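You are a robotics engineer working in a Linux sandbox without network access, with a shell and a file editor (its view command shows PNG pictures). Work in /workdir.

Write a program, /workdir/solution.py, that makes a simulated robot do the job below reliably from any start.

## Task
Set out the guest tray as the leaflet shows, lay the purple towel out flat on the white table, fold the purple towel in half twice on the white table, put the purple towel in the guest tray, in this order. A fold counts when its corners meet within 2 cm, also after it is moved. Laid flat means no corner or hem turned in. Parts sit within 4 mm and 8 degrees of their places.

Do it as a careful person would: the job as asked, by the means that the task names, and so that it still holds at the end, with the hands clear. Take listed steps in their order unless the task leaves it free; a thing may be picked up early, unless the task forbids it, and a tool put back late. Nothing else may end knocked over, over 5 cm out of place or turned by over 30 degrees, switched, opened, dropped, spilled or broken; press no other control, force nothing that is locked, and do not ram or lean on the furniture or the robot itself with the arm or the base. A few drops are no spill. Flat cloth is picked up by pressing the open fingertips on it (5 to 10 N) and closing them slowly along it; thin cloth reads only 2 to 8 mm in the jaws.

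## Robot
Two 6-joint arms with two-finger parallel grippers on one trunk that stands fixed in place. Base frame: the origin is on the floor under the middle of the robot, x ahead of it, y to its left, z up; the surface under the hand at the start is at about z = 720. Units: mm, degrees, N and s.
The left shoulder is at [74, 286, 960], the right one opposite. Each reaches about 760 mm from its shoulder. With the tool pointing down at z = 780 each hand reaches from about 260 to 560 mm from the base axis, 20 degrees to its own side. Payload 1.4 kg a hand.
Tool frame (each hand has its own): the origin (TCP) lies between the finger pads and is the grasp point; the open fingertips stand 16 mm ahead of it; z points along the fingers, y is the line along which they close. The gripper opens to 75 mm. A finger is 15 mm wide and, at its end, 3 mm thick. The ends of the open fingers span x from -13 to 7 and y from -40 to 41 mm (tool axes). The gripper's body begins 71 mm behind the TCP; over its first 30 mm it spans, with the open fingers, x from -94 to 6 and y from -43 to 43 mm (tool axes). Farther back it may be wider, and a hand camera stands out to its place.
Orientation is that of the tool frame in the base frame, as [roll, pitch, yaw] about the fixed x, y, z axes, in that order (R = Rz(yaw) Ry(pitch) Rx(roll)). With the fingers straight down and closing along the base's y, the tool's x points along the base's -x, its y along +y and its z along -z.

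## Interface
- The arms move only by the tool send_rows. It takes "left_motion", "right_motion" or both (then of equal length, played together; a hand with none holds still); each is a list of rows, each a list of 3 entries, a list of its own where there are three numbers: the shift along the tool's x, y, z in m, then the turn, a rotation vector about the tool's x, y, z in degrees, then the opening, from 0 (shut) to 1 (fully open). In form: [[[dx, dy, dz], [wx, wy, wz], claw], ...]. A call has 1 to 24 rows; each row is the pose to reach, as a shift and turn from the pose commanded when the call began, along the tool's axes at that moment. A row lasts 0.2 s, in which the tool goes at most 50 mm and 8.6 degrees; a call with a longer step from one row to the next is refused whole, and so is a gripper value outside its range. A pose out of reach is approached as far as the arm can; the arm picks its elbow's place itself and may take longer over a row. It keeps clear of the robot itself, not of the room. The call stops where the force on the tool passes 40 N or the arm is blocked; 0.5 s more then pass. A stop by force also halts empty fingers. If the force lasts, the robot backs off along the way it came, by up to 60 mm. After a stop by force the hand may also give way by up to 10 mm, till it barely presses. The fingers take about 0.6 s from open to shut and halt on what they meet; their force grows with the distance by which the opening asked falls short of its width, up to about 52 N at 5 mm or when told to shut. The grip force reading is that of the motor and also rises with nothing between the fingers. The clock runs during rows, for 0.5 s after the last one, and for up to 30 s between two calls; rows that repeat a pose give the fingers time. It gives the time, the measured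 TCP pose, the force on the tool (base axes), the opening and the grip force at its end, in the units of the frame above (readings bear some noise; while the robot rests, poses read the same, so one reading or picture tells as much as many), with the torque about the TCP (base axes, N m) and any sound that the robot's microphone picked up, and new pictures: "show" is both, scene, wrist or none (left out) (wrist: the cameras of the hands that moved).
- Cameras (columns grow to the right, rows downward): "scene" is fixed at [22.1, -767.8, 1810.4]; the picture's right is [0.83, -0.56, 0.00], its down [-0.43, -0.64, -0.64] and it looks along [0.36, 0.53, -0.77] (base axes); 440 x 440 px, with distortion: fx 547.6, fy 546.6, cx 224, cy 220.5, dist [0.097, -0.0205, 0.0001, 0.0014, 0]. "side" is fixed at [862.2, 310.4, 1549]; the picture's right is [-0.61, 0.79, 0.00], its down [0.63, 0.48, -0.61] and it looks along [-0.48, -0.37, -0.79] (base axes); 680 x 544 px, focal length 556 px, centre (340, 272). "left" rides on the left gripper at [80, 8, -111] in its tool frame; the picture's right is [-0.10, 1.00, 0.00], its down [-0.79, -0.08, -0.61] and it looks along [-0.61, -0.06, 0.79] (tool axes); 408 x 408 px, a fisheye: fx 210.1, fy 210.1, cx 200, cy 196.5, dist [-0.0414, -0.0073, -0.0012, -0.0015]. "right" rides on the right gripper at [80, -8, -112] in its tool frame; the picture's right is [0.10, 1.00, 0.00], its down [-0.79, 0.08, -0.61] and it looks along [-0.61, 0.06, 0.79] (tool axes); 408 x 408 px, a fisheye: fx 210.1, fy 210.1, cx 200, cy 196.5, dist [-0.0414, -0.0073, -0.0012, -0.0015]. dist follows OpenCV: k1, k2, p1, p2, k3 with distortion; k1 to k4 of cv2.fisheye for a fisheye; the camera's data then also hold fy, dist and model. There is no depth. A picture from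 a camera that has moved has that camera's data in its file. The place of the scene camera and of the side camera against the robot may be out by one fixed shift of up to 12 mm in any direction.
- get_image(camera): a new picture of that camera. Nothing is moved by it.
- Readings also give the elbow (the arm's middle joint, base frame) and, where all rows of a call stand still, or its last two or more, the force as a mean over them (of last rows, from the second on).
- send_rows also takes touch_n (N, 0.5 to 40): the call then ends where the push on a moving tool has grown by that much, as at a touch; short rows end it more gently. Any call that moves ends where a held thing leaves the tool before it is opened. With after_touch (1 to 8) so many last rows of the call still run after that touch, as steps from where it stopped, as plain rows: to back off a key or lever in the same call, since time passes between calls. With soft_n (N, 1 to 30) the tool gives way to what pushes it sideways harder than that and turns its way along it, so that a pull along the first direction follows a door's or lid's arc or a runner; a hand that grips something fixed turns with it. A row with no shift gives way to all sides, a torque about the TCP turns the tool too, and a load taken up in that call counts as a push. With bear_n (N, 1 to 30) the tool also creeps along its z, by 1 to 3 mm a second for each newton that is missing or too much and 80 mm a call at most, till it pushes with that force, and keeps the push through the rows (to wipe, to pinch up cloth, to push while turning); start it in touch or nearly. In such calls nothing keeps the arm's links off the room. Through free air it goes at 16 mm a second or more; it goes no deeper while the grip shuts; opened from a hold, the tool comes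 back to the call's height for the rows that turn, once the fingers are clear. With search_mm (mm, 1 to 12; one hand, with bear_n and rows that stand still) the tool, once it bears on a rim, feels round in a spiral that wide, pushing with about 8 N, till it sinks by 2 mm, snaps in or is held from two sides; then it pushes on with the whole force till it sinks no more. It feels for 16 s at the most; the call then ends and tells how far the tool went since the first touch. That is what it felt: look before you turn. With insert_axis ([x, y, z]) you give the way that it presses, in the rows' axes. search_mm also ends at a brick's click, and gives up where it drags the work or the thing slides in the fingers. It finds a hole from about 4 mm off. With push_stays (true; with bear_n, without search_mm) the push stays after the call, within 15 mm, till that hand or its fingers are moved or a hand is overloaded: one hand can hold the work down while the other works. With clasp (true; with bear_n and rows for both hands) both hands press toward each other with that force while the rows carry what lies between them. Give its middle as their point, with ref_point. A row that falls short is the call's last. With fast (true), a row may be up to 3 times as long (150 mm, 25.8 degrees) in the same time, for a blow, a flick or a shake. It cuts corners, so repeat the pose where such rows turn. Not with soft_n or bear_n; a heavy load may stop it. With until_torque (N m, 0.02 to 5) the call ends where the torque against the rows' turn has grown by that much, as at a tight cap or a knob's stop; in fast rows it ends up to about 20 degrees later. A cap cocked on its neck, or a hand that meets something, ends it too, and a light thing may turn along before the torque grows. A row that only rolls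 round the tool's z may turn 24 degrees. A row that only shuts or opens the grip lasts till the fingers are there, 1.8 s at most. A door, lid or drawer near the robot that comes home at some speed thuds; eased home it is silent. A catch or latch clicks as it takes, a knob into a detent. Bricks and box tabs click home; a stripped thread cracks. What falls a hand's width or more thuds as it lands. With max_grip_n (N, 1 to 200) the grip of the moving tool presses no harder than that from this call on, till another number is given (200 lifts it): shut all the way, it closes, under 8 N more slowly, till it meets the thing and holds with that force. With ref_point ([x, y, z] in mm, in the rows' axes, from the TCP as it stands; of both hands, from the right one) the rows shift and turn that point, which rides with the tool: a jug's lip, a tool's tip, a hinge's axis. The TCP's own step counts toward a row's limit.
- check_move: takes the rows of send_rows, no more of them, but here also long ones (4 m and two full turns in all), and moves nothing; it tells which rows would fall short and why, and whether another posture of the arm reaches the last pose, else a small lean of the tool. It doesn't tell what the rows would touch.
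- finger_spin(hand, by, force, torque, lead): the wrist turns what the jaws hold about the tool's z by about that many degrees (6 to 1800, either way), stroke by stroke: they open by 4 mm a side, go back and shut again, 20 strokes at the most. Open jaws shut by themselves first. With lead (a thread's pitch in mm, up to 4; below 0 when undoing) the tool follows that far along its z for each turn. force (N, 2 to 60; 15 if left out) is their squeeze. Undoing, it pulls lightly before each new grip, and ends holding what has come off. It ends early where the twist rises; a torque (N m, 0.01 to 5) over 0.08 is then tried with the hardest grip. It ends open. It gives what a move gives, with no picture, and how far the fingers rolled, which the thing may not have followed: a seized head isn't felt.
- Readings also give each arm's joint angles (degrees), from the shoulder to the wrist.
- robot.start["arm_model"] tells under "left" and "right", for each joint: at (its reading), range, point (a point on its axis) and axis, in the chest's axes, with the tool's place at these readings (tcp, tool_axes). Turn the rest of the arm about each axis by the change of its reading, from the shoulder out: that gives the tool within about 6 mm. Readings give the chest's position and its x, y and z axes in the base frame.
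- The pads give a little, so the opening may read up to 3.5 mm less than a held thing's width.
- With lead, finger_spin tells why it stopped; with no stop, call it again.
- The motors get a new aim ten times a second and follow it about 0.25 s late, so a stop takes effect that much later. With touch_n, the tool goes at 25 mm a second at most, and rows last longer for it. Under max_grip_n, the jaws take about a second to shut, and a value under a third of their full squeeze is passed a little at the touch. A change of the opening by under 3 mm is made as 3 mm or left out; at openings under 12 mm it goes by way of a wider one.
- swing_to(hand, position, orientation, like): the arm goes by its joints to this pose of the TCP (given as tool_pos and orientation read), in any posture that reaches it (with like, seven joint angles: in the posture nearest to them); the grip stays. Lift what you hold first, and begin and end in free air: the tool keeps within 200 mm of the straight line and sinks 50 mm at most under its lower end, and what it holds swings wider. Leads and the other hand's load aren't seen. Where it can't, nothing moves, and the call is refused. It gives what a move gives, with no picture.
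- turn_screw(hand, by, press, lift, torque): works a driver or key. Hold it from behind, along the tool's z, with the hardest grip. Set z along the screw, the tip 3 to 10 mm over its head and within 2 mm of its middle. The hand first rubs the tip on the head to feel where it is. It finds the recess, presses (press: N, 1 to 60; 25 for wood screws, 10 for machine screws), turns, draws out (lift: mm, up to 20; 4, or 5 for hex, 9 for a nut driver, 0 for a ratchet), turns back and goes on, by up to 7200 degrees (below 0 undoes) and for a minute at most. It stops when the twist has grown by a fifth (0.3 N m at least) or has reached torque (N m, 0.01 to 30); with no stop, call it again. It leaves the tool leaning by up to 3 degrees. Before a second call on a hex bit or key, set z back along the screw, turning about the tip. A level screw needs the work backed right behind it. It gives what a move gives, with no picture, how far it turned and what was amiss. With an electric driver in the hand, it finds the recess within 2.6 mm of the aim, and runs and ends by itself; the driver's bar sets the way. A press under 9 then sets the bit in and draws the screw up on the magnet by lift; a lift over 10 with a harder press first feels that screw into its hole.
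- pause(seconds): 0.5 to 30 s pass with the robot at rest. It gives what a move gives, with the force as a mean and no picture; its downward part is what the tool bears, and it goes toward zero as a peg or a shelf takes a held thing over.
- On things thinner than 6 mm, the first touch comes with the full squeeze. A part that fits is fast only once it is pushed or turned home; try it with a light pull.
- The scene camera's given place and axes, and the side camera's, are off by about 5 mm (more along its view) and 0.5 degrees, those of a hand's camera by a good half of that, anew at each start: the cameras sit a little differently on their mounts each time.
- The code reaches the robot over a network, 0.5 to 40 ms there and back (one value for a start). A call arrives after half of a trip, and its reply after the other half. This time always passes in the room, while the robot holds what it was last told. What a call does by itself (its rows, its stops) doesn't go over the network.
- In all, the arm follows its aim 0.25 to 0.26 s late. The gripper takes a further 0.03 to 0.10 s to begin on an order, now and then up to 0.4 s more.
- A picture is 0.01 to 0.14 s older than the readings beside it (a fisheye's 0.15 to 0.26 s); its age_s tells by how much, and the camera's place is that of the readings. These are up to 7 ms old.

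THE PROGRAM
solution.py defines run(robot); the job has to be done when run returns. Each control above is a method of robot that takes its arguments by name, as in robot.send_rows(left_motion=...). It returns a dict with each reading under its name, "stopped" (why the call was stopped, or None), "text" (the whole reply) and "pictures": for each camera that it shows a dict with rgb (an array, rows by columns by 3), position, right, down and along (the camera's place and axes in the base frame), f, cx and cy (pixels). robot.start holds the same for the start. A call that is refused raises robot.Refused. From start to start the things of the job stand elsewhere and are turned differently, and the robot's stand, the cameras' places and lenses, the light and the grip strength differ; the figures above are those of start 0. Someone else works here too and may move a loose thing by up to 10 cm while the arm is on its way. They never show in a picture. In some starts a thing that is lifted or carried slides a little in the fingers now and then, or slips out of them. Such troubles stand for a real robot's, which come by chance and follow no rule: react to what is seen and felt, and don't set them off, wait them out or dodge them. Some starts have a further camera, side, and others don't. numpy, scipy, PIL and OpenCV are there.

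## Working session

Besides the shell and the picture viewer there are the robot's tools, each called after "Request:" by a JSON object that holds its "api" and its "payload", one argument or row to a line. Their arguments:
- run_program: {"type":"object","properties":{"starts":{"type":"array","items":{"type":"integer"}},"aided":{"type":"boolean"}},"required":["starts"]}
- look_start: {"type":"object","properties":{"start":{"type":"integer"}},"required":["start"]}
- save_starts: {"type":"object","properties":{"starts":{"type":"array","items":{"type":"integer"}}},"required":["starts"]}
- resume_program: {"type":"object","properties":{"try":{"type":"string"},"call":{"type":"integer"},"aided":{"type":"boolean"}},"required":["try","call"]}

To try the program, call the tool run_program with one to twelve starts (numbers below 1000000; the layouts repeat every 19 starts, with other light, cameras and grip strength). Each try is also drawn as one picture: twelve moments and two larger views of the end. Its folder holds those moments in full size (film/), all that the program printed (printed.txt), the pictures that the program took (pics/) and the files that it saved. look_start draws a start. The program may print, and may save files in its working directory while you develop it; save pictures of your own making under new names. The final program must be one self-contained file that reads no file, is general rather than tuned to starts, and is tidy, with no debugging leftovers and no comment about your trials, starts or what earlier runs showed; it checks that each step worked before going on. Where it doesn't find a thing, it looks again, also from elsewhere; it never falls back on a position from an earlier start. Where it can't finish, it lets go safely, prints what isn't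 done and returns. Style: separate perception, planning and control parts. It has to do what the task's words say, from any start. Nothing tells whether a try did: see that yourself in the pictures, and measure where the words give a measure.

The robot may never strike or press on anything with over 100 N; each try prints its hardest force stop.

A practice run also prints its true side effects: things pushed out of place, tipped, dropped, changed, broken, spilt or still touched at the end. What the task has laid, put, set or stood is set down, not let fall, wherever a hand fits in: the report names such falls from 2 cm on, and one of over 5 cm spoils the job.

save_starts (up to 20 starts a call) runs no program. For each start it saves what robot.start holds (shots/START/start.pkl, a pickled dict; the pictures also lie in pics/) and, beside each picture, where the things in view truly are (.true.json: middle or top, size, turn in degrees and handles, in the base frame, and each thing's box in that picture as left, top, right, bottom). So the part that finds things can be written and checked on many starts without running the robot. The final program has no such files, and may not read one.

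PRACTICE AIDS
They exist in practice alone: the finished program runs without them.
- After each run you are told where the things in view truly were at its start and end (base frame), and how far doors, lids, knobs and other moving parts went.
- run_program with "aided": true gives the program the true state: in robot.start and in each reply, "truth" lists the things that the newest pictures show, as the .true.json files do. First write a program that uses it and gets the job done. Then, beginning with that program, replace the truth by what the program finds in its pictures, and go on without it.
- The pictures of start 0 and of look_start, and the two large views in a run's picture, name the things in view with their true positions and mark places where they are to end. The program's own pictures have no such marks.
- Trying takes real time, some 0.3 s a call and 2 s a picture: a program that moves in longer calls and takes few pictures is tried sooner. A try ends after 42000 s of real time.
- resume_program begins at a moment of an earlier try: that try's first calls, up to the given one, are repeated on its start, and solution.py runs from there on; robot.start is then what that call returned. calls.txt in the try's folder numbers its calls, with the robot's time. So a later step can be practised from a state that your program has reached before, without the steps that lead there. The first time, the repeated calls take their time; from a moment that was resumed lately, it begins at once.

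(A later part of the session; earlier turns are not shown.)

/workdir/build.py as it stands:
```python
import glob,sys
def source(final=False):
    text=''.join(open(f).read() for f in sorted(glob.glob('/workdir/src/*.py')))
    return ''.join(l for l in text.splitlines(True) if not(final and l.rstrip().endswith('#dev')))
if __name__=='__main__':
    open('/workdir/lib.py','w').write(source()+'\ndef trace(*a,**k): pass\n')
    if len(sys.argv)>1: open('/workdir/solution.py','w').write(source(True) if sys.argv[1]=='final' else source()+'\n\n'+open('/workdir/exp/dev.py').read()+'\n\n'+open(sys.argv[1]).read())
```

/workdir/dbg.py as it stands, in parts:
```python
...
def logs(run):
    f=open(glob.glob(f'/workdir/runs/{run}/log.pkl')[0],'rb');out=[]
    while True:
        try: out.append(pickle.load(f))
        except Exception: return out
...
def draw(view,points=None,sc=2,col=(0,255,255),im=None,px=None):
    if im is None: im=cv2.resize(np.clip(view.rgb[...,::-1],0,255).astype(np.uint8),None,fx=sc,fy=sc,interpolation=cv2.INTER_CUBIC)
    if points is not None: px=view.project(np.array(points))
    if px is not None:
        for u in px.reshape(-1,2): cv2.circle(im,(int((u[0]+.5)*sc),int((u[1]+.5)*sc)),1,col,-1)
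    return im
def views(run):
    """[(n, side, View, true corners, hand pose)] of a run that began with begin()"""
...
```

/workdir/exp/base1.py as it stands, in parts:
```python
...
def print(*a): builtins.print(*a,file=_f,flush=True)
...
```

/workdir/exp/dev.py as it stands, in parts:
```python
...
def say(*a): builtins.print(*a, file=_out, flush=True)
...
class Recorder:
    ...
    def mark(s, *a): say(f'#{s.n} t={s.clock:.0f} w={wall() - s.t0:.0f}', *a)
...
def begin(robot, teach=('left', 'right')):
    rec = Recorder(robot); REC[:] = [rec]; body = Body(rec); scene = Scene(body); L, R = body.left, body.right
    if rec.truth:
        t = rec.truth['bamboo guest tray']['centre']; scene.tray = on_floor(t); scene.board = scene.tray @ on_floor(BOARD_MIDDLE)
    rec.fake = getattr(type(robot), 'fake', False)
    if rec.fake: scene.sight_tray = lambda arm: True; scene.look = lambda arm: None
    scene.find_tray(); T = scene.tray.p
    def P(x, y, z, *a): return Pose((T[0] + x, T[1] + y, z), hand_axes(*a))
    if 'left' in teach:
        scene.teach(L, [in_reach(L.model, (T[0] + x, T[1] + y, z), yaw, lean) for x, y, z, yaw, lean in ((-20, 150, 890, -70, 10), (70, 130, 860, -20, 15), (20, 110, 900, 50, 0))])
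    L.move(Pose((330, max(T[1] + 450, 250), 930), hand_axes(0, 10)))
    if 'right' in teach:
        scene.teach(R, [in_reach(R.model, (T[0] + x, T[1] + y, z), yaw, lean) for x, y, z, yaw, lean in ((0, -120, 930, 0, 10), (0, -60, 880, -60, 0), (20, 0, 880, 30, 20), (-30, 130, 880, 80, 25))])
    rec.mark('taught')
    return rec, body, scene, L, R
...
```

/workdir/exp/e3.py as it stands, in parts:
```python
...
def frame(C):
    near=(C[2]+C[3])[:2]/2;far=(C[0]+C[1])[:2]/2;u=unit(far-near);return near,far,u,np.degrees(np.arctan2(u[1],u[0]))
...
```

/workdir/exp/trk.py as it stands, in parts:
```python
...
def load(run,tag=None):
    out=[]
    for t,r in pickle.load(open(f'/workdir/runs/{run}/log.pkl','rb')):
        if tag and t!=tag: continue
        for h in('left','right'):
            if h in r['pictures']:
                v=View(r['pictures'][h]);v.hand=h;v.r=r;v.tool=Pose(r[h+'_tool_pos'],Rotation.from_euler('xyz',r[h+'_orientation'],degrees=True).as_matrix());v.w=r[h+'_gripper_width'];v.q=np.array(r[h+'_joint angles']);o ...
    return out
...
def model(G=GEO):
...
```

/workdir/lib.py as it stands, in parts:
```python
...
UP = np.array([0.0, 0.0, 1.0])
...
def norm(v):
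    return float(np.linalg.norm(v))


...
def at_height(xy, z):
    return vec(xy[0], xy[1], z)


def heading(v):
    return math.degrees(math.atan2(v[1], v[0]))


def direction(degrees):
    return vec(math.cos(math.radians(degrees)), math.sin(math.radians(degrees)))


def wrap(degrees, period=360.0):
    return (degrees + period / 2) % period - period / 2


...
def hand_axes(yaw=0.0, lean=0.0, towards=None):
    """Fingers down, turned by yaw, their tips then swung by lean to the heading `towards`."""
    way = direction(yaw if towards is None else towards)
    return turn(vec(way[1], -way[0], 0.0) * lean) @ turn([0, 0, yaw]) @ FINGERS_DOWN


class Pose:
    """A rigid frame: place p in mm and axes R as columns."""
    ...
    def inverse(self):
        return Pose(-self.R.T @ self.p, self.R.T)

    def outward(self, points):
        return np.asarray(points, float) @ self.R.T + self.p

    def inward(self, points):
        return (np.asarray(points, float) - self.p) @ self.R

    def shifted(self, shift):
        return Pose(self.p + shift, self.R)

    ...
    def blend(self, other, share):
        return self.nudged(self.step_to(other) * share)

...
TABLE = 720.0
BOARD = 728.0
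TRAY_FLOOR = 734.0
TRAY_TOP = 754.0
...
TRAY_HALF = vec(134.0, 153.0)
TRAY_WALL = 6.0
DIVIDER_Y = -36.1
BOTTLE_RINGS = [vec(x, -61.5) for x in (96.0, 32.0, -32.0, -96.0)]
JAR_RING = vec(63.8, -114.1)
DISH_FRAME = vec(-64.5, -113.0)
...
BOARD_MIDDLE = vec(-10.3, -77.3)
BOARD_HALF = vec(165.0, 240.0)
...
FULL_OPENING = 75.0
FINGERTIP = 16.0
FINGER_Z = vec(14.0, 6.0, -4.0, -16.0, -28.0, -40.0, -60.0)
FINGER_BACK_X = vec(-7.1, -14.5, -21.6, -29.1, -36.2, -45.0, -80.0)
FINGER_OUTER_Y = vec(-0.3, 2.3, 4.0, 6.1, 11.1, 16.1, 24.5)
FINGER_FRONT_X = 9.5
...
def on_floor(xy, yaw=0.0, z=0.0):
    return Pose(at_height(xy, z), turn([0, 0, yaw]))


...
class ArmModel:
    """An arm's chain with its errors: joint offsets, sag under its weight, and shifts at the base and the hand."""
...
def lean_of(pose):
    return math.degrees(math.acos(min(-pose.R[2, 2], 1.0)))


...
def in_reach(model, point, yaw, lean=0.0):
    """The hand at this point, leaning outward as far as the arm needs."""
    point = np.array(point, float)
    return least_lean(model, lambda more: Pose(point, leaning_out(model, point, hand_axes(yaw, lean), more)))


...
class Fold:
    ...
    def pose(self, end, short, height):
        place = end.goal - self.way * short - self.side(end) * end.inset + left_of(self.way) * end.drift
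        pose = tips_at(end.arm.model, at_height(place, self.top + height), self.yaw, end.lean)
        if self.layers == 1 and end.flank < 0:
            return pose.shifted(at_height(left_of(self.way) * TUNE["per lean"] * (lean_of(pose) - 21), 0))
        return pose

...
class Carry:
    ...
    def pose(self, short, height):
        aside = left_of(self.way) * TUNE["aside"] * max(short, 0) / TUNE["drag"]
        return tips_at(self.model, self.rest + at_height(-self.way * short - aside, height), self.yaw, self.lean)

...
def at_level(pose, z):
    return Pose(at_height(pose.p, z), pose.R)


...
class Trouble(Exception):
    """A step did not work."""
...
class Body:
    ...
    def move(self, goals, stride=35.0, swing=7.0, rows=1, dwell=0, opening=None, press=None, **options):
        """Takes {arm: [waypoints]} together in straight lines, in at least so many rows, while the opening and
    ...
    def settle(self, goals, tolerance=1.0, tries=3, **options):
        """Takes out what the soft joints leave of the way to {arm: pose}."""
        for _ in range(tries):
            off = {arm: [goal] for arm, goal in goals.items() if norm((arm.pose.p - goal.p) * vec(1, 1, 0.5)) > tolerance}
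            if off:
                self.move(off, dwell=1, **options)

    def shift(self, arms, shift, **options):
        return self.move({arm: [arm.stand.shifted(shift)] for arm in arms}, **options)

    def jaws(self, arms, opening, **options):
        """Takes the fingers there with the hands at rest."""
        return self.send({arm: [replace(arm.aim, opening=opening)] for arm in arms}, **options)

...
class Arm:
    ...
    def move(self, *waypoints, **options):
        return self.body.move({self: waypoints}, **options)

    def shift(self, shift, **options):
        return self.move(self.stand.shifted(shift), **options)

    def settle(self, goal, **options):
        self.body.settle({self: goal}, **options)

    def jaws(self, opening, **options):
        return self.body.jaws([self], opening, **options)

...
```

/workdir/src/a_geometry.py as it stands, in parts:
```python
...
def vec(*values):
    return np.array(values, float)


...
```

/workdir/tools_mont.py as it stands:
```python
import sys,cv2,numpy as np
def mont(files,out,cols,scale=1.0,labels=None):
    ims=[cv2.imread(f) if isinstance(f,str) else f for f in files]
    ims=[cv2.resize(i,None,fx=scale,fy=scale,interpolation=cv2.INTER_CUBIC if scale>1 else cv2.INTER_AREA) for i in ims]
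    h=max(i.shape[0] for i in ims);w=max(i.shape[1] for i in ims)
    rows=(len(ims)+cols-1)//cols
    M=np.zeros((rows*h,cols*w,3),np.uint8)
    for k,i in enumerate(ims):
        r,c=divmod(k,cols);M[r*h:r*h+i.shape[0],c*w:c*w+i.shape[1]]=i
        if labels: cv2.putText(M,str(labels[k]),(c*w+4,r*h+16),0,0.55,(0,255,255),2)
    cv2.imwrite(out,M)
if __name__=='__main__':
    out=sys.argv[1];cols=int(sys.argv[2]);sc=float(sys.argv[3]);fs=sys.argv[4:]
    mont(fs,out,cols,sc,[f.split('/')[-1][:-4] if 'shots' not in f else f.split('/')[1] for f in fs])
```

```bash
cd /workdir && cat > t60.py <<'E'
from dbg import *
ims=[]
for run in('025_start3','025_start7','025_start9','025_start16'):
    V=[v for v in views(run) if v[1]=='right'][:2]
    for n,s,v,C,p in V: ims.append(draw(v,sc=1))
cv2.imwrite('tmp/a.png',np.vstack([np.hstack(ims[:4]),np.hstack(ims[4:])]))
log=logs('025_start3')
for t in log[0][2]['truth']: print({k:v for k,v in t.items() if k not in('box','boxes')})
E
python t60.py | cut -c1-420; ls runs/005_start0 runs/006*
```

```text
{'name': 'small shampoo bottle', 'centre': [415.0, -535.0, 770.0], 'size': [31.0, 31.0, 85.0], 'yaw': -83.0, 'tilt': 0, 'foot_top_z': [728.0, 813.0]}
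{'name': 'small conditioner bottle', 'centre': [472.0, -473.0, 770.0], 'size': [31.0, 31.0, 85.0], 'yaw': -117.0, 'tilt': 0, 'foot_top_z': [728.0, 813.0]}
{'name': 'small body wash bottle', 'centre': [494.0, -548.0, 770.0], 'size': [31.0, 31.0, 85.0], 'yaw': 58.0, 'tilt': 0, 'foot_top_z': [728.0, 813.0]}
{'name': 'small lotion bottle', 'centre': [415.0, -465.0, 770.0], 'size': [31.0, 31.0, 85.0], 'yaw': -97.0, 'tilt': 0, 'foot_top_z': [728.0, 813.0]}
{'name': 'china soap dish', 'centre': [325.0, -473.0, 736.0], 'size': [55.0, 79.0, 16.0], 'yaw': -88.0, 'tilt': 0, 'foot_top_z': [728.0, 744.0]}
{'name': 'guest soap', 'centre': [240.0, -545.0, 739.0], 'size': [38.0, 62.0, 23.0], 'yaw': -92.0, 'tilt': 0, 'foot_top_z': [728.0, 751.0]}
{'name': 'cotton pad jar', 'centre': [308.0, -548.0, 756.0], 'size': [48.0, 48.0, 56.0], 'yaw': 90.0, 'tilt': 0, 'foot_top_z': [728.0, 784.0]}
{'name': 'wooden jar lid', 'centre': [228.0, -470.0, 737.0], 'size': [49.0, 49.0, 18.0], 'yaw': -88.0, 'tilt': 0, 'foot_top_z': [728.0, 746.0]}
{'name': 'purple towel', 'centre': [564.0, 101.0, 733.0], 'corners': [[429.0, 14.0, 723.0], [630.0, -70.0, 727.0], [698.0, 193.0, 723.0], [467.0, 269.0, 725.0]], 'top_z': 763.0, 'own_corners': [[630.0, -70.0, 727.0], [698.0, 193.0, 723.0], [467.0, 269.0, 725.0], [429.0, 14.0, 723.0]], 'lies_open': 0.54}
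{'name': 'white table', 'top': [565.0, -410.0, 720.0], 'size': [1480.0, 820.0], 'yaw': -90.0}
{'name': 'guest tray', 'top': [355.0, -205.0, 734.0], 'size': [180.0, 256.0], 'yaw': -90.0}
{'name': 'bamboo guest tray', 'centre': [355.0, -262.0, 741.0], 'size': [306.0, 268.0, 26.0], 'yaw': -90.0, 'tilt': 0, 'foot_top_z': [728.0, 754.0]}
{'name': 'green work board', 'centre': [345.0, -340.0, 724.0], 'size': [480.0, 330.0, 8.0], 'yaw': -90.0, 'tilt': 0, 'foot_top_z': [720.0, 728.0]}
runs/005_start0:
calls.txt
film
film.png
log.pkl
out.txt
pics
printed.txt
solution.py

runs/006_start0:
calls.txt
film
film.png
log.pkl
out.txt
pics
printed.txt
solution.py

runs/006_start19:
calls.txt
film
film.png
log.pkl
out.txt
pics
printed.txt
solution.py

runs/006_start38:
calls.txt
film
film.png
log.pkl
out.txt
pics
printed.txt
solution.py

runs/006_start57:
calls.txt
film
film.png
log.pkl
out.txt
pics
printed.txt
solution.py

runs/006_start76:
calls.txt
film
film.png
log.pkl
out.txt
pics
printed.txt
solution.py
```

View /workdir/tmp/a.png

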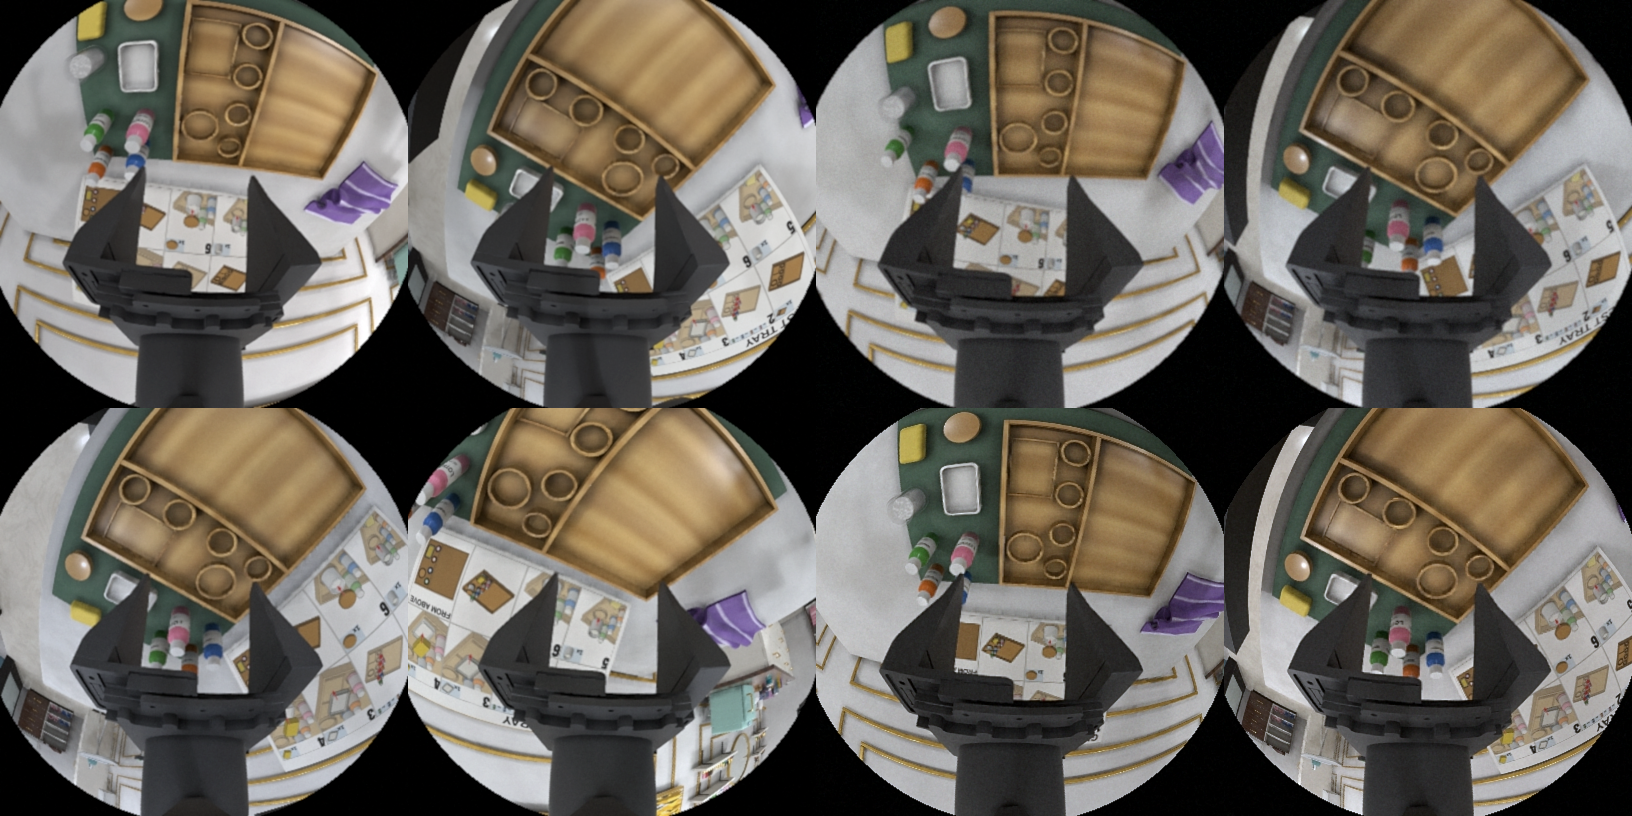

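```bash
cd /workdir && cat > src/b_shapes_parts.py <<'E'
@dataclass(frozen=True)
class Shape:
    """A part, in a frame in the middle of its foot: a rounded box or a cylinder, and how it is held."""

    half: tuple
    rounding: float
    height: float
    grip: tuple
    grip_width: float
    openings: tuple

    @property
    def round(self):
        return self.rounding == self.half[0]

    def contour(self, z, inset=0.0, step=15.0):
        """Points all round at this height, so far inside the outer face."""
        angles = np.arange(0.0, 360.0, step) + step / 2
        ways = np.array([direction(angle) for angle in angles])
        flat = ways * max(self.rounding - inset, 0) + np.sign(ways) * (np.array(self.half) - max(self.rounding, inset))
        return np.c_[flat, np.full(len(flat), z)]

    def distance(self, points):
        """How far these points are outside of it."""
        flat = np.abs(points[..., :2]) - (np.array(self.half) - self.rounding)
        aside = np.linalg.norm(np.maximum(flat, 0), axis=-1) + np.minimum(flat.max(axis=-1), 0) - self.rounding
        beyond = np.abs(points[..., 2] - self.height / 2) - self.height / 2
        return np.hypot(np.maximum(aside, 0), np.maximum(beyond, 0)) + np.minimum(np.maximum(aside, beyond), 0)


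BOTTLE = Shape((15.5, 15.5), 15.5, 85.0, (0.0, 0.0, 48.0), 31.0, (60.0, 46.0))
DISH = Shape((39.5, 27.5), 8.0, 16.0, (38.0, 0.0, 22.0), 3.0, (26.0, 16.0))
SOAP = Shape((31.0, 19.0), 7.0, 23.0, (0.0, 0.0, 29.0), 62.0, (75.0,))
JAR = Shape((24.0, 24.0), 24.0, 56.0, (0.0, 0.0, 43.0), 48.0, (72.0, 62.0))
LID = Shape((24.5, 24.5), 24.5, 18.0, (0.0, 0.0, 21.0), 49.0, (72.0, 62.0))


@dataclass(eq=False)
class Part:
    """A part with its seat in the tray's frame, and its pose where it was last seen."""

    name: str
    shape: Shape
    hue: float
    seat: np.ndarray
    pose: Pose = None


def leaflet_parts():
    """The parts in the order in which the leaflet has them set out."""
    bottles = zip(("shampoo", "conditioner", "body wash", "lotion"), (110, 218, 25, 338), BOTTLE_RINGS)
    return [Part(name + " bottle", BOTTLE, hue, at_height(ring, TRAY_FLOOR)) for name, hue, ring in bottles] + [
        Part("soap dish", DISH, None, at_height(DISH_FRAME, TRAY_FLOOR)),
        Part("soap", SOAP, 52, at_height(DISH_FRAME, TRAY_FLOOR + 3)),
        Part("jar", JAR, None, at_height(JAR_RING, TRAY_FLOOR)),
        Part("lid", LID, 30, at_height(JAR_RING, TRAY_FLOOR + 50))]


E
cat > src/i0_part_plan.py <<'E'


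# =============================================================================
# Planning: the parts
# =============================================================================


def hand_points(opening):
    """Points over the fingers, the gripper's body and its camera, in the tool frame."""
    points = []
    for z in np.arange(FINGERTIP, -66.0, -6.0):
        back = min(np.interp(-z, -FINGER_Z, FINGER_BACK_X), -12.0)
        thick = max(np.interp(-z, -FINGER_Z, FINGER_OUTER_Y), 3.0)
        points += [(x, side * (opening / 2 + y), z) for x in np.linspace(back, FINGER_FRONT_X - 2, 3 + int(-back / 14))
                   for y in (0, thick) for side in (1, -1)]
    points += [(x, y, -71) for x in np.linspace(-94, 10, 8) for y in np.linspace(-50, 50, 7)]
    points += [(x, y, -94) for x in np.linspace(30, 105, 6) for y in np.linspace(-30, 30, 5)]
    points += [(x, y, -160) for x in (-94, -40, 20, 105) for y in (-50, 0, 50)]
    return np.array(points, float)


def part_points(shape):
    return np.vstack([shape.contour(z, step=30.0) for z in np.linspace(0, shape.height, 4)])


class Surroundings:
    """What the right hand and its load have to keep clear of."""

    def __init__(self, scene, parts):
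        self.board = scene.board
        self.solids = [(part.pose, part.shape) for part in parts if part.pose is not None]
        x, y = TRAY_HALF - TRAY_WALL / 2
        walls = [((0, at), (TRAY_HALF[0], TRAY_WALL / 2)) for at in (-y, DIVIDER_Y, y)]
        walls += [((at, 0), (TRAY_WALL / 2, TRAY_HALF[1])) for at in (-x, x)]
        for middle, half in walls:
            self.solids.append((scene.tray @ on_floor(middle, z=BOARD), Shape(half, 0.0, TRAY_TOP - BOARD, None, None, None)))

    def gap(self, points):
        """The least distance of these points from the parts, the tray's walls and the leaflet behind the board."""
        x, _, z = self.board.inward(points).T
        to_leaflet = (BOARD_HALF[0] + 15 + 0.5 * (z - TABLE) - x).min()
        return min(to_leaflet, *[shape.distance(pose.inward(points)).min() for pose, shape in self.solids])

    def lift_for(self, points, start, goal, margin):
        """The least height of the hand at which these points on it get from above the start to above the goal."""
        shares = np.linspace(0, 1, 3 + int(norm(goal.p - start.p) / 8))
        level = np.vstack([at_level(start.blend(goal, share), 0.0).outward(points) for share in shares])
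        for z in np.arange(max(start.p[2], goal.p[2]), 930.0, 5.0):
            if min(shape.distance(pose.inward(level + UP * z)).min() for pose, shape in self.solids) > margin:
                return z
        return 930.0


def clear_of_trunk(hand):
    """How far the gripper keeps in front of the robot's trunk."""
    points = hand.outward([(x, y, z) for x in (-94, 105) for y in (-45, 45) for z in (-90, -200)])
    return np.maximum(points[:, 0] - 185, np.abs(points[:, 1]) - 290).min()


@dataclass
class Grasp:
    """Where the hand takes a part, with which opening, and by how much the part is to be turned at its seat."""

    pose: Pose
    opening: float
    spin: float


def handling_cost(model, hand, gap, heights):
    """What speaks against a pose of the hand, and against those so much higher; None if it is ruled out."""
    if gap < 1.5 or clear_of_trunk(hand) < 0:
        return None
    room = min(model.room(hand.shifted(UP * height)) for height in heights)
    if room < 3:
        return None
    askew = abs(wrap(hand.yaw - 180 - heading(hand.p - model.base)))
    return 60 / (gap + 0.5) + 25 / room + askew / 60


def seat_choices(part, seat, held, model, others):
    """(cost, spin) for each way in which the part, held like this, can be set on its seat."""
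    points = hand_points(min(part.shape.grip_width + RELEASE, FULL_OPENING))
    choices = []
    for spin in np.arange(0.0, 360.0, 15.0 if part.shape.round else 180.0):
        hand = seat @ on_floor((0, 0), spin) @ held.inverse()
        cost = handling_cost(model, hand, min(others.gap(hand.outward(points)), 14.0), (0, 90))
        if cost is not None:
            choices.append((cost, spin))
    return choices


RELEASE = 13.0


def plan_grasp(part, seat, model, others):
    """The grasp that leaves most room, both where the part is and at its seat, with the least lean."""
    shape, best = part.shape, (math.inf, None)
    yaws = np.arange(0.0, 360.0, 15.0) if shape.round else (90.0, -90.0)
    for lean in (0.0, 8.0, -8.0, 16.0, -16.0, 24.0, 32.0):
        if abs(lean) / 4 > best[0]:
            break
        for end in (0.0, 180.0) if any(shape.grip[:2]) else (0.0,):
            at_seat = None
            for yaw in yaws:
                grip = on_floor((0, 0), end) @ Pose(shape.grip, hand_axes(yaw, lean))
                hand = part.pose @ grip
                gaps = [min(others.gap(hand.outward(hand_points(opening))), (opening - shape.grip_width) / 2) for opening in shape.openings]
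                cost = handling_cost(model, hand, max(gaps), (0, 90))
                if cost is None:
                    continue
                if at_seat is None or not shape.round:
                    at_seat = min(seat_choices(part, seat, grip.inverse(), model, others), default=(math.inf, 0))
                cost += at_seat[0] + abs(lean) / 4
                if cost < best[0]:
                    best = cost, Grasp(hand, shape.openings[int(np.argmax(gaps))], at_seat[1])
    if best[1] is None:
        raise Trouble(f"there is no way to take the {part.name}")
    return best[1]
E
cat > t61.py <<'E'
from lib import *
import pickle,glob,json,time,sys
np.set_printoptions(precision=0,suppress=True)
NAMES={'shampoo bottle':'small shampoo bottle','conditioner bottle':'small conditioner bottle','body wash bottle':'small body wash bottle','lotion bottle':'small lotion bottle','soap dish':'china soap dish','soap':'guest soap','jar':'cotton pad jar','lid':'wooden jar lid'}
class S: pass
for k in map(int,sys.argv[1:]):
    st=pickle.load(open(f'shots/{k}/start.pkl','rb'));T={}
    for f in glob.glob(f'shots/{k}/pics/*.true.json'):
        for t in json.load(open(f))['things']: T[t['name']]=t
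    sc=S();sc.tray=on_floor(T['bamboo guest tray']['centre']);sc.board=sc.tray@on_floor(BOARD_MIDDLE);m=ArmModel(st,'right');parts=leaflet_parts()
    for p in parts: t=T[NAMES[p.name]];p.pose=on_floor(t['centre'],t['yaw']+90,728)
    out=[];t0=time.time()
    for p in parts:
        o=Surroundings(sc,[q for q in parts if q is not p and not (p.name,q.name) in(('soap','soap dish'),('lid','jar'))]);seat=sc.tray@Pose(p.seat)
        try:
            g=plan_grasp(p,seat,m,o);held=g.pose.inverse()@p.pose;c,sp=min(seat_choices(p,seat,held,m,o));h=seat@on_floor((0,0),sp)@held.inverse()
            out.append(f"{wrap(g.pose.yaw-180):.0f}>{wrap(h.yaw-180):.0f} l{lean_of(g.pose):.0f} g{o.gap(g.pose.outward(hand_points(g.opening))):.0f}")
        except Trouble: out.append('NONE')
        p.pose=seat
    print(k,sc.tray.p[:2],' | '.join(out),round(time.time()-t0))
E
python build.py && python t61.py $(seq 0 18)
```

```text
0 [ 405. -112.] 7>-90 l0 g9 | 36>15 l8 g15 | -112>0 l0 g31 | -7>0 l0 g17 | -88>-90 l0 g13 | -92>-90 l0 g23 | -15>-75 l0 g96 | -13>-75 l0 g14 8
1 [ 355. -112.] 15>15 l0 g12 | 87>0 l0 g16 | -67>0 l0 g22 | -64>90 l0 g14 | -88>-90 l0 g11 | -92>-90 l0 g23 | -15>-75 l0 g96 | 47>-75 l0 g12 7
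2 [ 355. -162.] 7>15 l0 g9 | 71>-0 l0 g17 | -97>0 l0 g31 | -7>90 l0 g17 | -88>-90 l0 g16 | -92>-90 l0 g39 | -23>-75 l0 g106 | -13>-75 l0 g14 7
3 [ 355. -262.] -83>0 l0 g16 | -42>0 l8 g15 | 73>-0 l0 g14 | -22>-90 l0 g18 | -88>-90 l0 g15 | NONE | -45>-75 l0 g86 | -43>-75 l0 g20 7
4 [ 355. -162.] -49>60 l8 g9 | 77>0 l0 g16 | -97>0 l0 g31 | -7>90 l0 g17 | -88>-90 l0 g11 | -92>-90 l0 g23 | -30>-75 l0 g100 | -13>-75 l0 g14 7
5 [ 355. -212.] -136>-0 l0 g19 | 36>-0 l8 g15 | -127>-0 l0 g32 | -22>90 l0 g18 | -88>-90 l0 g13 | -92>-90 l0 g23 | -30>-75 l0 g100 | -28>-75 l0 g16 7
6 [ 355. -162.] -91>15 l0 g8 | 36>15 l8 g15 | -97>0 l0 g31 | -7>90 l0 g17 | -88>-90 l0 g19 | -92>-90 l0 g38 | -37>-75 l0 g118 | -13>-75 l0 g14 7
7 [355. -62.] 7>90 l0 g14 | 36>15 l8 g15 | -67>0 l0 g22 | 8>90 l0 g17 | 92>-90 l0 g18 | -92>-90 l0 g23 | -15>-75 l0 g96 | 47>-75 l0 g12 7
8 [ 355. -162.] -128>15 l0 g15 | 36>15 l8 g15 | -97>0 l0 g31 | -7>90 l0 g17 | -88>-90 l0 g11 | -94>-90 l16 g3 | -30>-75 l0 g100 | -13>-75 l0 g14 7
9 [455. -62.] 7>45 l24 g11 | -9>45 l24 g11 | -7>45 l24 g31 | 8>15 l8 g17 | 92>-90 l0 g18 | -78>90 l32 g2 | -15>-90 l0 g96 | 2>-90 l0 g14 10
10 [ 355. -212.] -108>0 l0 g15 | 36>-0 l8 g15 | -127>-0 l0 g32 | -22>90 l0 g18 | -88>-90 l0 g13 | -92>-90 l0 g23 | -30>-75 l0 g100 | -43>-75 l0 g20 7
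11 [ 355. -162.] -30>15 l0 g23 | -9>15 l8 g17 | -78>0 l0 g15 | -7>90 l0 g17 | -88>-90 l0 g11 | -92>-90 l0 g23 | -30>-75 l0 g100 | -13>-75 l0 g14 7
12 [ 355. -162.] -84>15 l0 g11 | 69>-0 l0 g12 | -97>0 l0 g31 | -7>90 l0 g17 | -88>-90 l0 g11 | -92>-90 l0 g23 | -30>-75 l0 g100 | -13>-75 l0 g14 7
13 [ 355. -162.] -23>15 l0 g10 | -9>15 l8 g17 | 68>0 l0 g17 | -7>90 l0 g17 | -88>-90 l0 g11 | -92>-90 l0 g23 | -30>-75 l0 g100 | -13>-75 l0 g14 7
14 [ 355. -162.] -38>15 l0 g8 | -97>0 l0 g12 | -104>0 l0 g39 | -7>90 l0 g17 | -88>-90 l0 g11 | -99>-90 l0 g8 | -30>-75 l0 g100 | -13>-75 l0 g14 7
15 [ 405. -212.] -38>-0 l8 g13 | 90>0 l0 g26 | -27>0 l16 g25 | -21>0 l0 g27 | -88>-90 l0 g13 | -92>-90 l0 g23 | -30>-75 l0 g100 | -28>-75 l0 g16 8
16 [355. -62.] 7>90 l0 g9 | 86>0 l0 g17 | -67>0 l0 g22 | 8>90 l0 g17 | 92>-90 l0 g18 | -92>-90 l0 g23 | -15>-75 l0 g96 | 47>-75 l0 g12 7
17 [ 355. -212.] -128>0 l0 g15 | 36>-0 l8 g17 | -27>0 l0 g21 | -22>90 l0 g18 | -88>-90 l0 g13 | -11>-90 l0 g16 | -30>-75 l0 g100 | -28>-75 l0 g16 8
18 [355. -62.] -15>90 l0 g13 | 6>15 l8 g18 | -73>0 l0 g17 | 8>90 l0 g17 | 92>-90 l0 g18 | -6>-90 l0 g16 | -15>-75 l0 g96 | 47>-75 l0 g12 7
```

```bash
cd /workdir && cat > exp/e23.py <<'E'
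NAMES={'shampoo bottle':'small shampoo bottle','conditioner bottle':'small conditioner bottle','body wash bottle':'small body wash bottle','lotion bottle':'small lotion bottle','soap dish':'china soap dish','soap':'guest soap','jar':'cotton pad jar','lid':'wooden jar lid'}
def experiment(robot):
    rec,body,scene,L,R=begin(robot,('right',))
    parts=leaflet_parts();tags={}
    def true(p):
        t=rec.truth[NAMES[p.name]];return on_floor(t['centre'],t['yaw']+90,t['foot_top_z'][0])
    def look(tag,p=None):
        v=scene.look(R);tags[rec.n]=(tag,p and p.name,v.camera.p,v.camera.R,v.mount.p,v.mount.R,v.opening,R.pose.p,R.pose.R,scene.tray.p,dict(rec.truth));pickle.dump(tags,open('tags.pkl','wb'))
        if p:
            t=rec.truth[NAMES[p.name]];rec.mark(tag,p.name,t['centre'],t['yaw'],t['tilt'],t['foot_top_z'],'hand',R.pose.p,'w',R.width,'F',R.force)
        for q in parts: q.pose=true(q)
    B=scene.board.p
    def survey():
        for x,y,z,yaw in((-20,-170,940,0),(90,-150,940,-20),(-60,-130,920,-80)):
            R.move(in_reach(R.model,(B[0]+x,B[1]+y,z),yaw),dwell=2);look('survey')
    survey()
    for p in parts:
        seat=scene.tray@Pose(p.seat)
        if p.name=='lid': seat=Pose(at_height(parts[6].pose.p,seat.p[2]))
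        def around(): return Surroundings(scene,[q for q in parts if q is not p and not (p.name,q.name) in(('soap','soap dish'),('lid','jar'))])
        try: g=plan_grasp(p,seat,R.model,around())
        except Trouble: say('NO GRASP',p.name);continue
        R.move(at_level(R.pose,max(R.pose.p[2],856)),at_level(g.pose,856),opening=g.opening,dwell=2);was=p.pose;look('above',p)
        if norm(was.p-p.pose.p)>3:
            say('MOVED',was.p,p.pose.p);g=plan_grasp(p,seat,R.model,around());R.move(at_level(g.pose,856),opening=g.opening,dwell=2);look('above',p)
        near=at_level(g.pose,p.pose.p[2]+p.shape.height+24)
        if near.p[2]<845: R.move(near,dwell=2);R.settle(near);look('near',p)
        e=R.move(g.pose,touch_n=7);R.settle(g.pose);look('at',p)
        R.jaws(0,max_grip_n=20);look('shut',p)
        held=R.pose.inverse()@Pose(at_height(R.pose.p+(p.pose.p-g.pose.p),BOARD),p.pose.R)
        R.shift(UP*30,dwell=2);look('lifted',p)
        o=around();c,spin=min(seat_choices(p,seat,held,R.model,o));goal=seat@on_floor((0,0),spin)@held.inverse()
        pts=np.vstack([hand_points(p.shape.grip_width),held.outward(part_points(p.shape))])
        hover={BOTTLE:19,JAR:17,DISH:24,SOAP:17,LID:12}[p.shape]
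        z=Surroundings(scene,[q for q in parts if q is not p]).lift_for(pts,R.pose,goal.shifted(UP*hover),12)
        R.move(at_level(R.pose,z),at_level(goal,z),stride=28);R.move(goal.shifted(UP*hover),dwell=2,stride=20);look('hover',p)
        for k in range(2):
            off=(seat.p-p.pose.p)*vec(1,1,0)
            if norm(off)<1.2: break
            goal=goal.shifted(off-(goal.p-R.pose.p)*vec(1,1,0));R.settle(goal.shifted(UP*hover),tolerance=.5);look('hover',p)
        e=R.move(goal.shifted(UP*-5),touch_n=5);say('   down',str(e)[:40]);look('down',p)
        if p.name=='lid':
            R.move(R.pose,rows=3,press=15,dwell=2);look('pressed',p);R.move(R.pose,rows=2,press=0)
        R.jaws(min(p.shape.grip_width+RELEASE,75));look('open',p)
        R.move(at_level(R.pose,856),stride=20,dwell=2);look('left',p)
    survey()
E
python build.py exp/e23.py && python dry.py 0 9 7 3 2>&1 | grep -v '^#' | cut -c1-200 | head -40
```

```text
===== 0
CRASH line 1672, in run line 1691, in experiment line 1690, in survey line 1683, in look AttributeError: 'NoneType' object has no attribute 'camera' 
failed, see out.txt
===== 9
CRASH line 1672, in run line 1691, in experiment line 1690, in survey line 1683, in look AttributeError: 'NoneType' object has no attribute 'camera' 
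failed, see out.txt
===== 7
CRASH line 1672, in run line 1691, in experiment line 1690, in survey line 1683, in look AttributeError: 'NoneType' object has no attribute 'camera' 
failed, see out.txt
===== 3
   LIMIT 2 right [-53.  -2.  98.  80.  90. -53.] [ 182. -519. 1014.]
CRASH line 1672, in run line 1691, in experiment line 1690, in survey line 1683, in look AttributeError: 'NoneType' object has no attribute 'camera' 
failed, see out.txt
```

```bash
cd /workdir && sed -i 's/scene.look = lambda arm: None/scene.look = lambda arm: arm.picture()/' exp/dev.py && python build.py exp/e23.py && python dry.py 0 9 7 3 2>&1 | grep -v '^#' | grep -v '   down'| cut -c1-200 | head -40
```

```text
===== 0
   LIMIT 40 right [ 35.  66.  42.  65.  90. -85.] [526. -23. 816.]
CRASH line 1219, in settle line 1203, in move line 1272, in aims_for line 1286, in _joints_for <run_path>.Trouble: the right hand can't reach [567. 218. 805.] 
failed, see out.txt
===== 9
   LIMIT 40 right [31. 66. 42. 43. 97. 14.] [571.  -2. 818.]
CRASH line 1219, in settle line 1203, in move line 1272, in aims_for line 1286, in _joints_for <run_path>.Trouble: the right hand can't reach [604. 208. 805.] 
failed, see out.txt
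===== 7
   LIMIT 40 right [34. 65. 42. 64. 89. 19.] [474.  -2. 814.]
CRASH line 1219, in settle line 1203, in move line 1272, in aims_for line 1286, in _joints_for <run_path>.Trouble: the right hand can't reach [527. 269. 803.] 
failed, see out.txt
===== 3
   LIMIT 2 right [-53.  -2.  98.  80.  90. -53.] [ 182. -519. 1014.]
   LIMIT 45 right [38. 67. 42. 39. 89. 38.] [523. 100. 818.]
   LIMIT 47 right [38. 68. 42. 39. 89. 38.] [522. 101. 812.]
NO GRASP soap
```

```bash
cd /workdir && sed -i 's/if norm(off)<1.2: break/if not 1.2<norm(off)<12: break/' exp/e23.py && python build.py exp/e23.py && python dry.py 0 9 7 2>&1 | grep -v '^#' | grep -v '   down'| cut -c1-200 | head -20
```

```text
===== 0
   LIMIT 126 right [  14.    7.  125.   48.   90. -117.] [ 353. -266.  859.]
   LIMIT 131 right [ -29.    3.  131.   47.   90. -283.] [ 291. -378.  856.]
   LIMIT 133 right [ -31.    9.  132.   40.   90. -299.] [ 282. -390.  827.]
===== 9
===== 7
   LIMIT 119 right [  30.  -17.  149.   48.   89. -122.] [ 241. -236.  853.]
   LIMIT 124 right [  -7.  -23.  152.   51.   89. -220.] [ 240. -292.  854.]
   LIMIT 127 right [ -26.   -5.  147.   39.   90. -294.] [ 231. -341.  826.]
```

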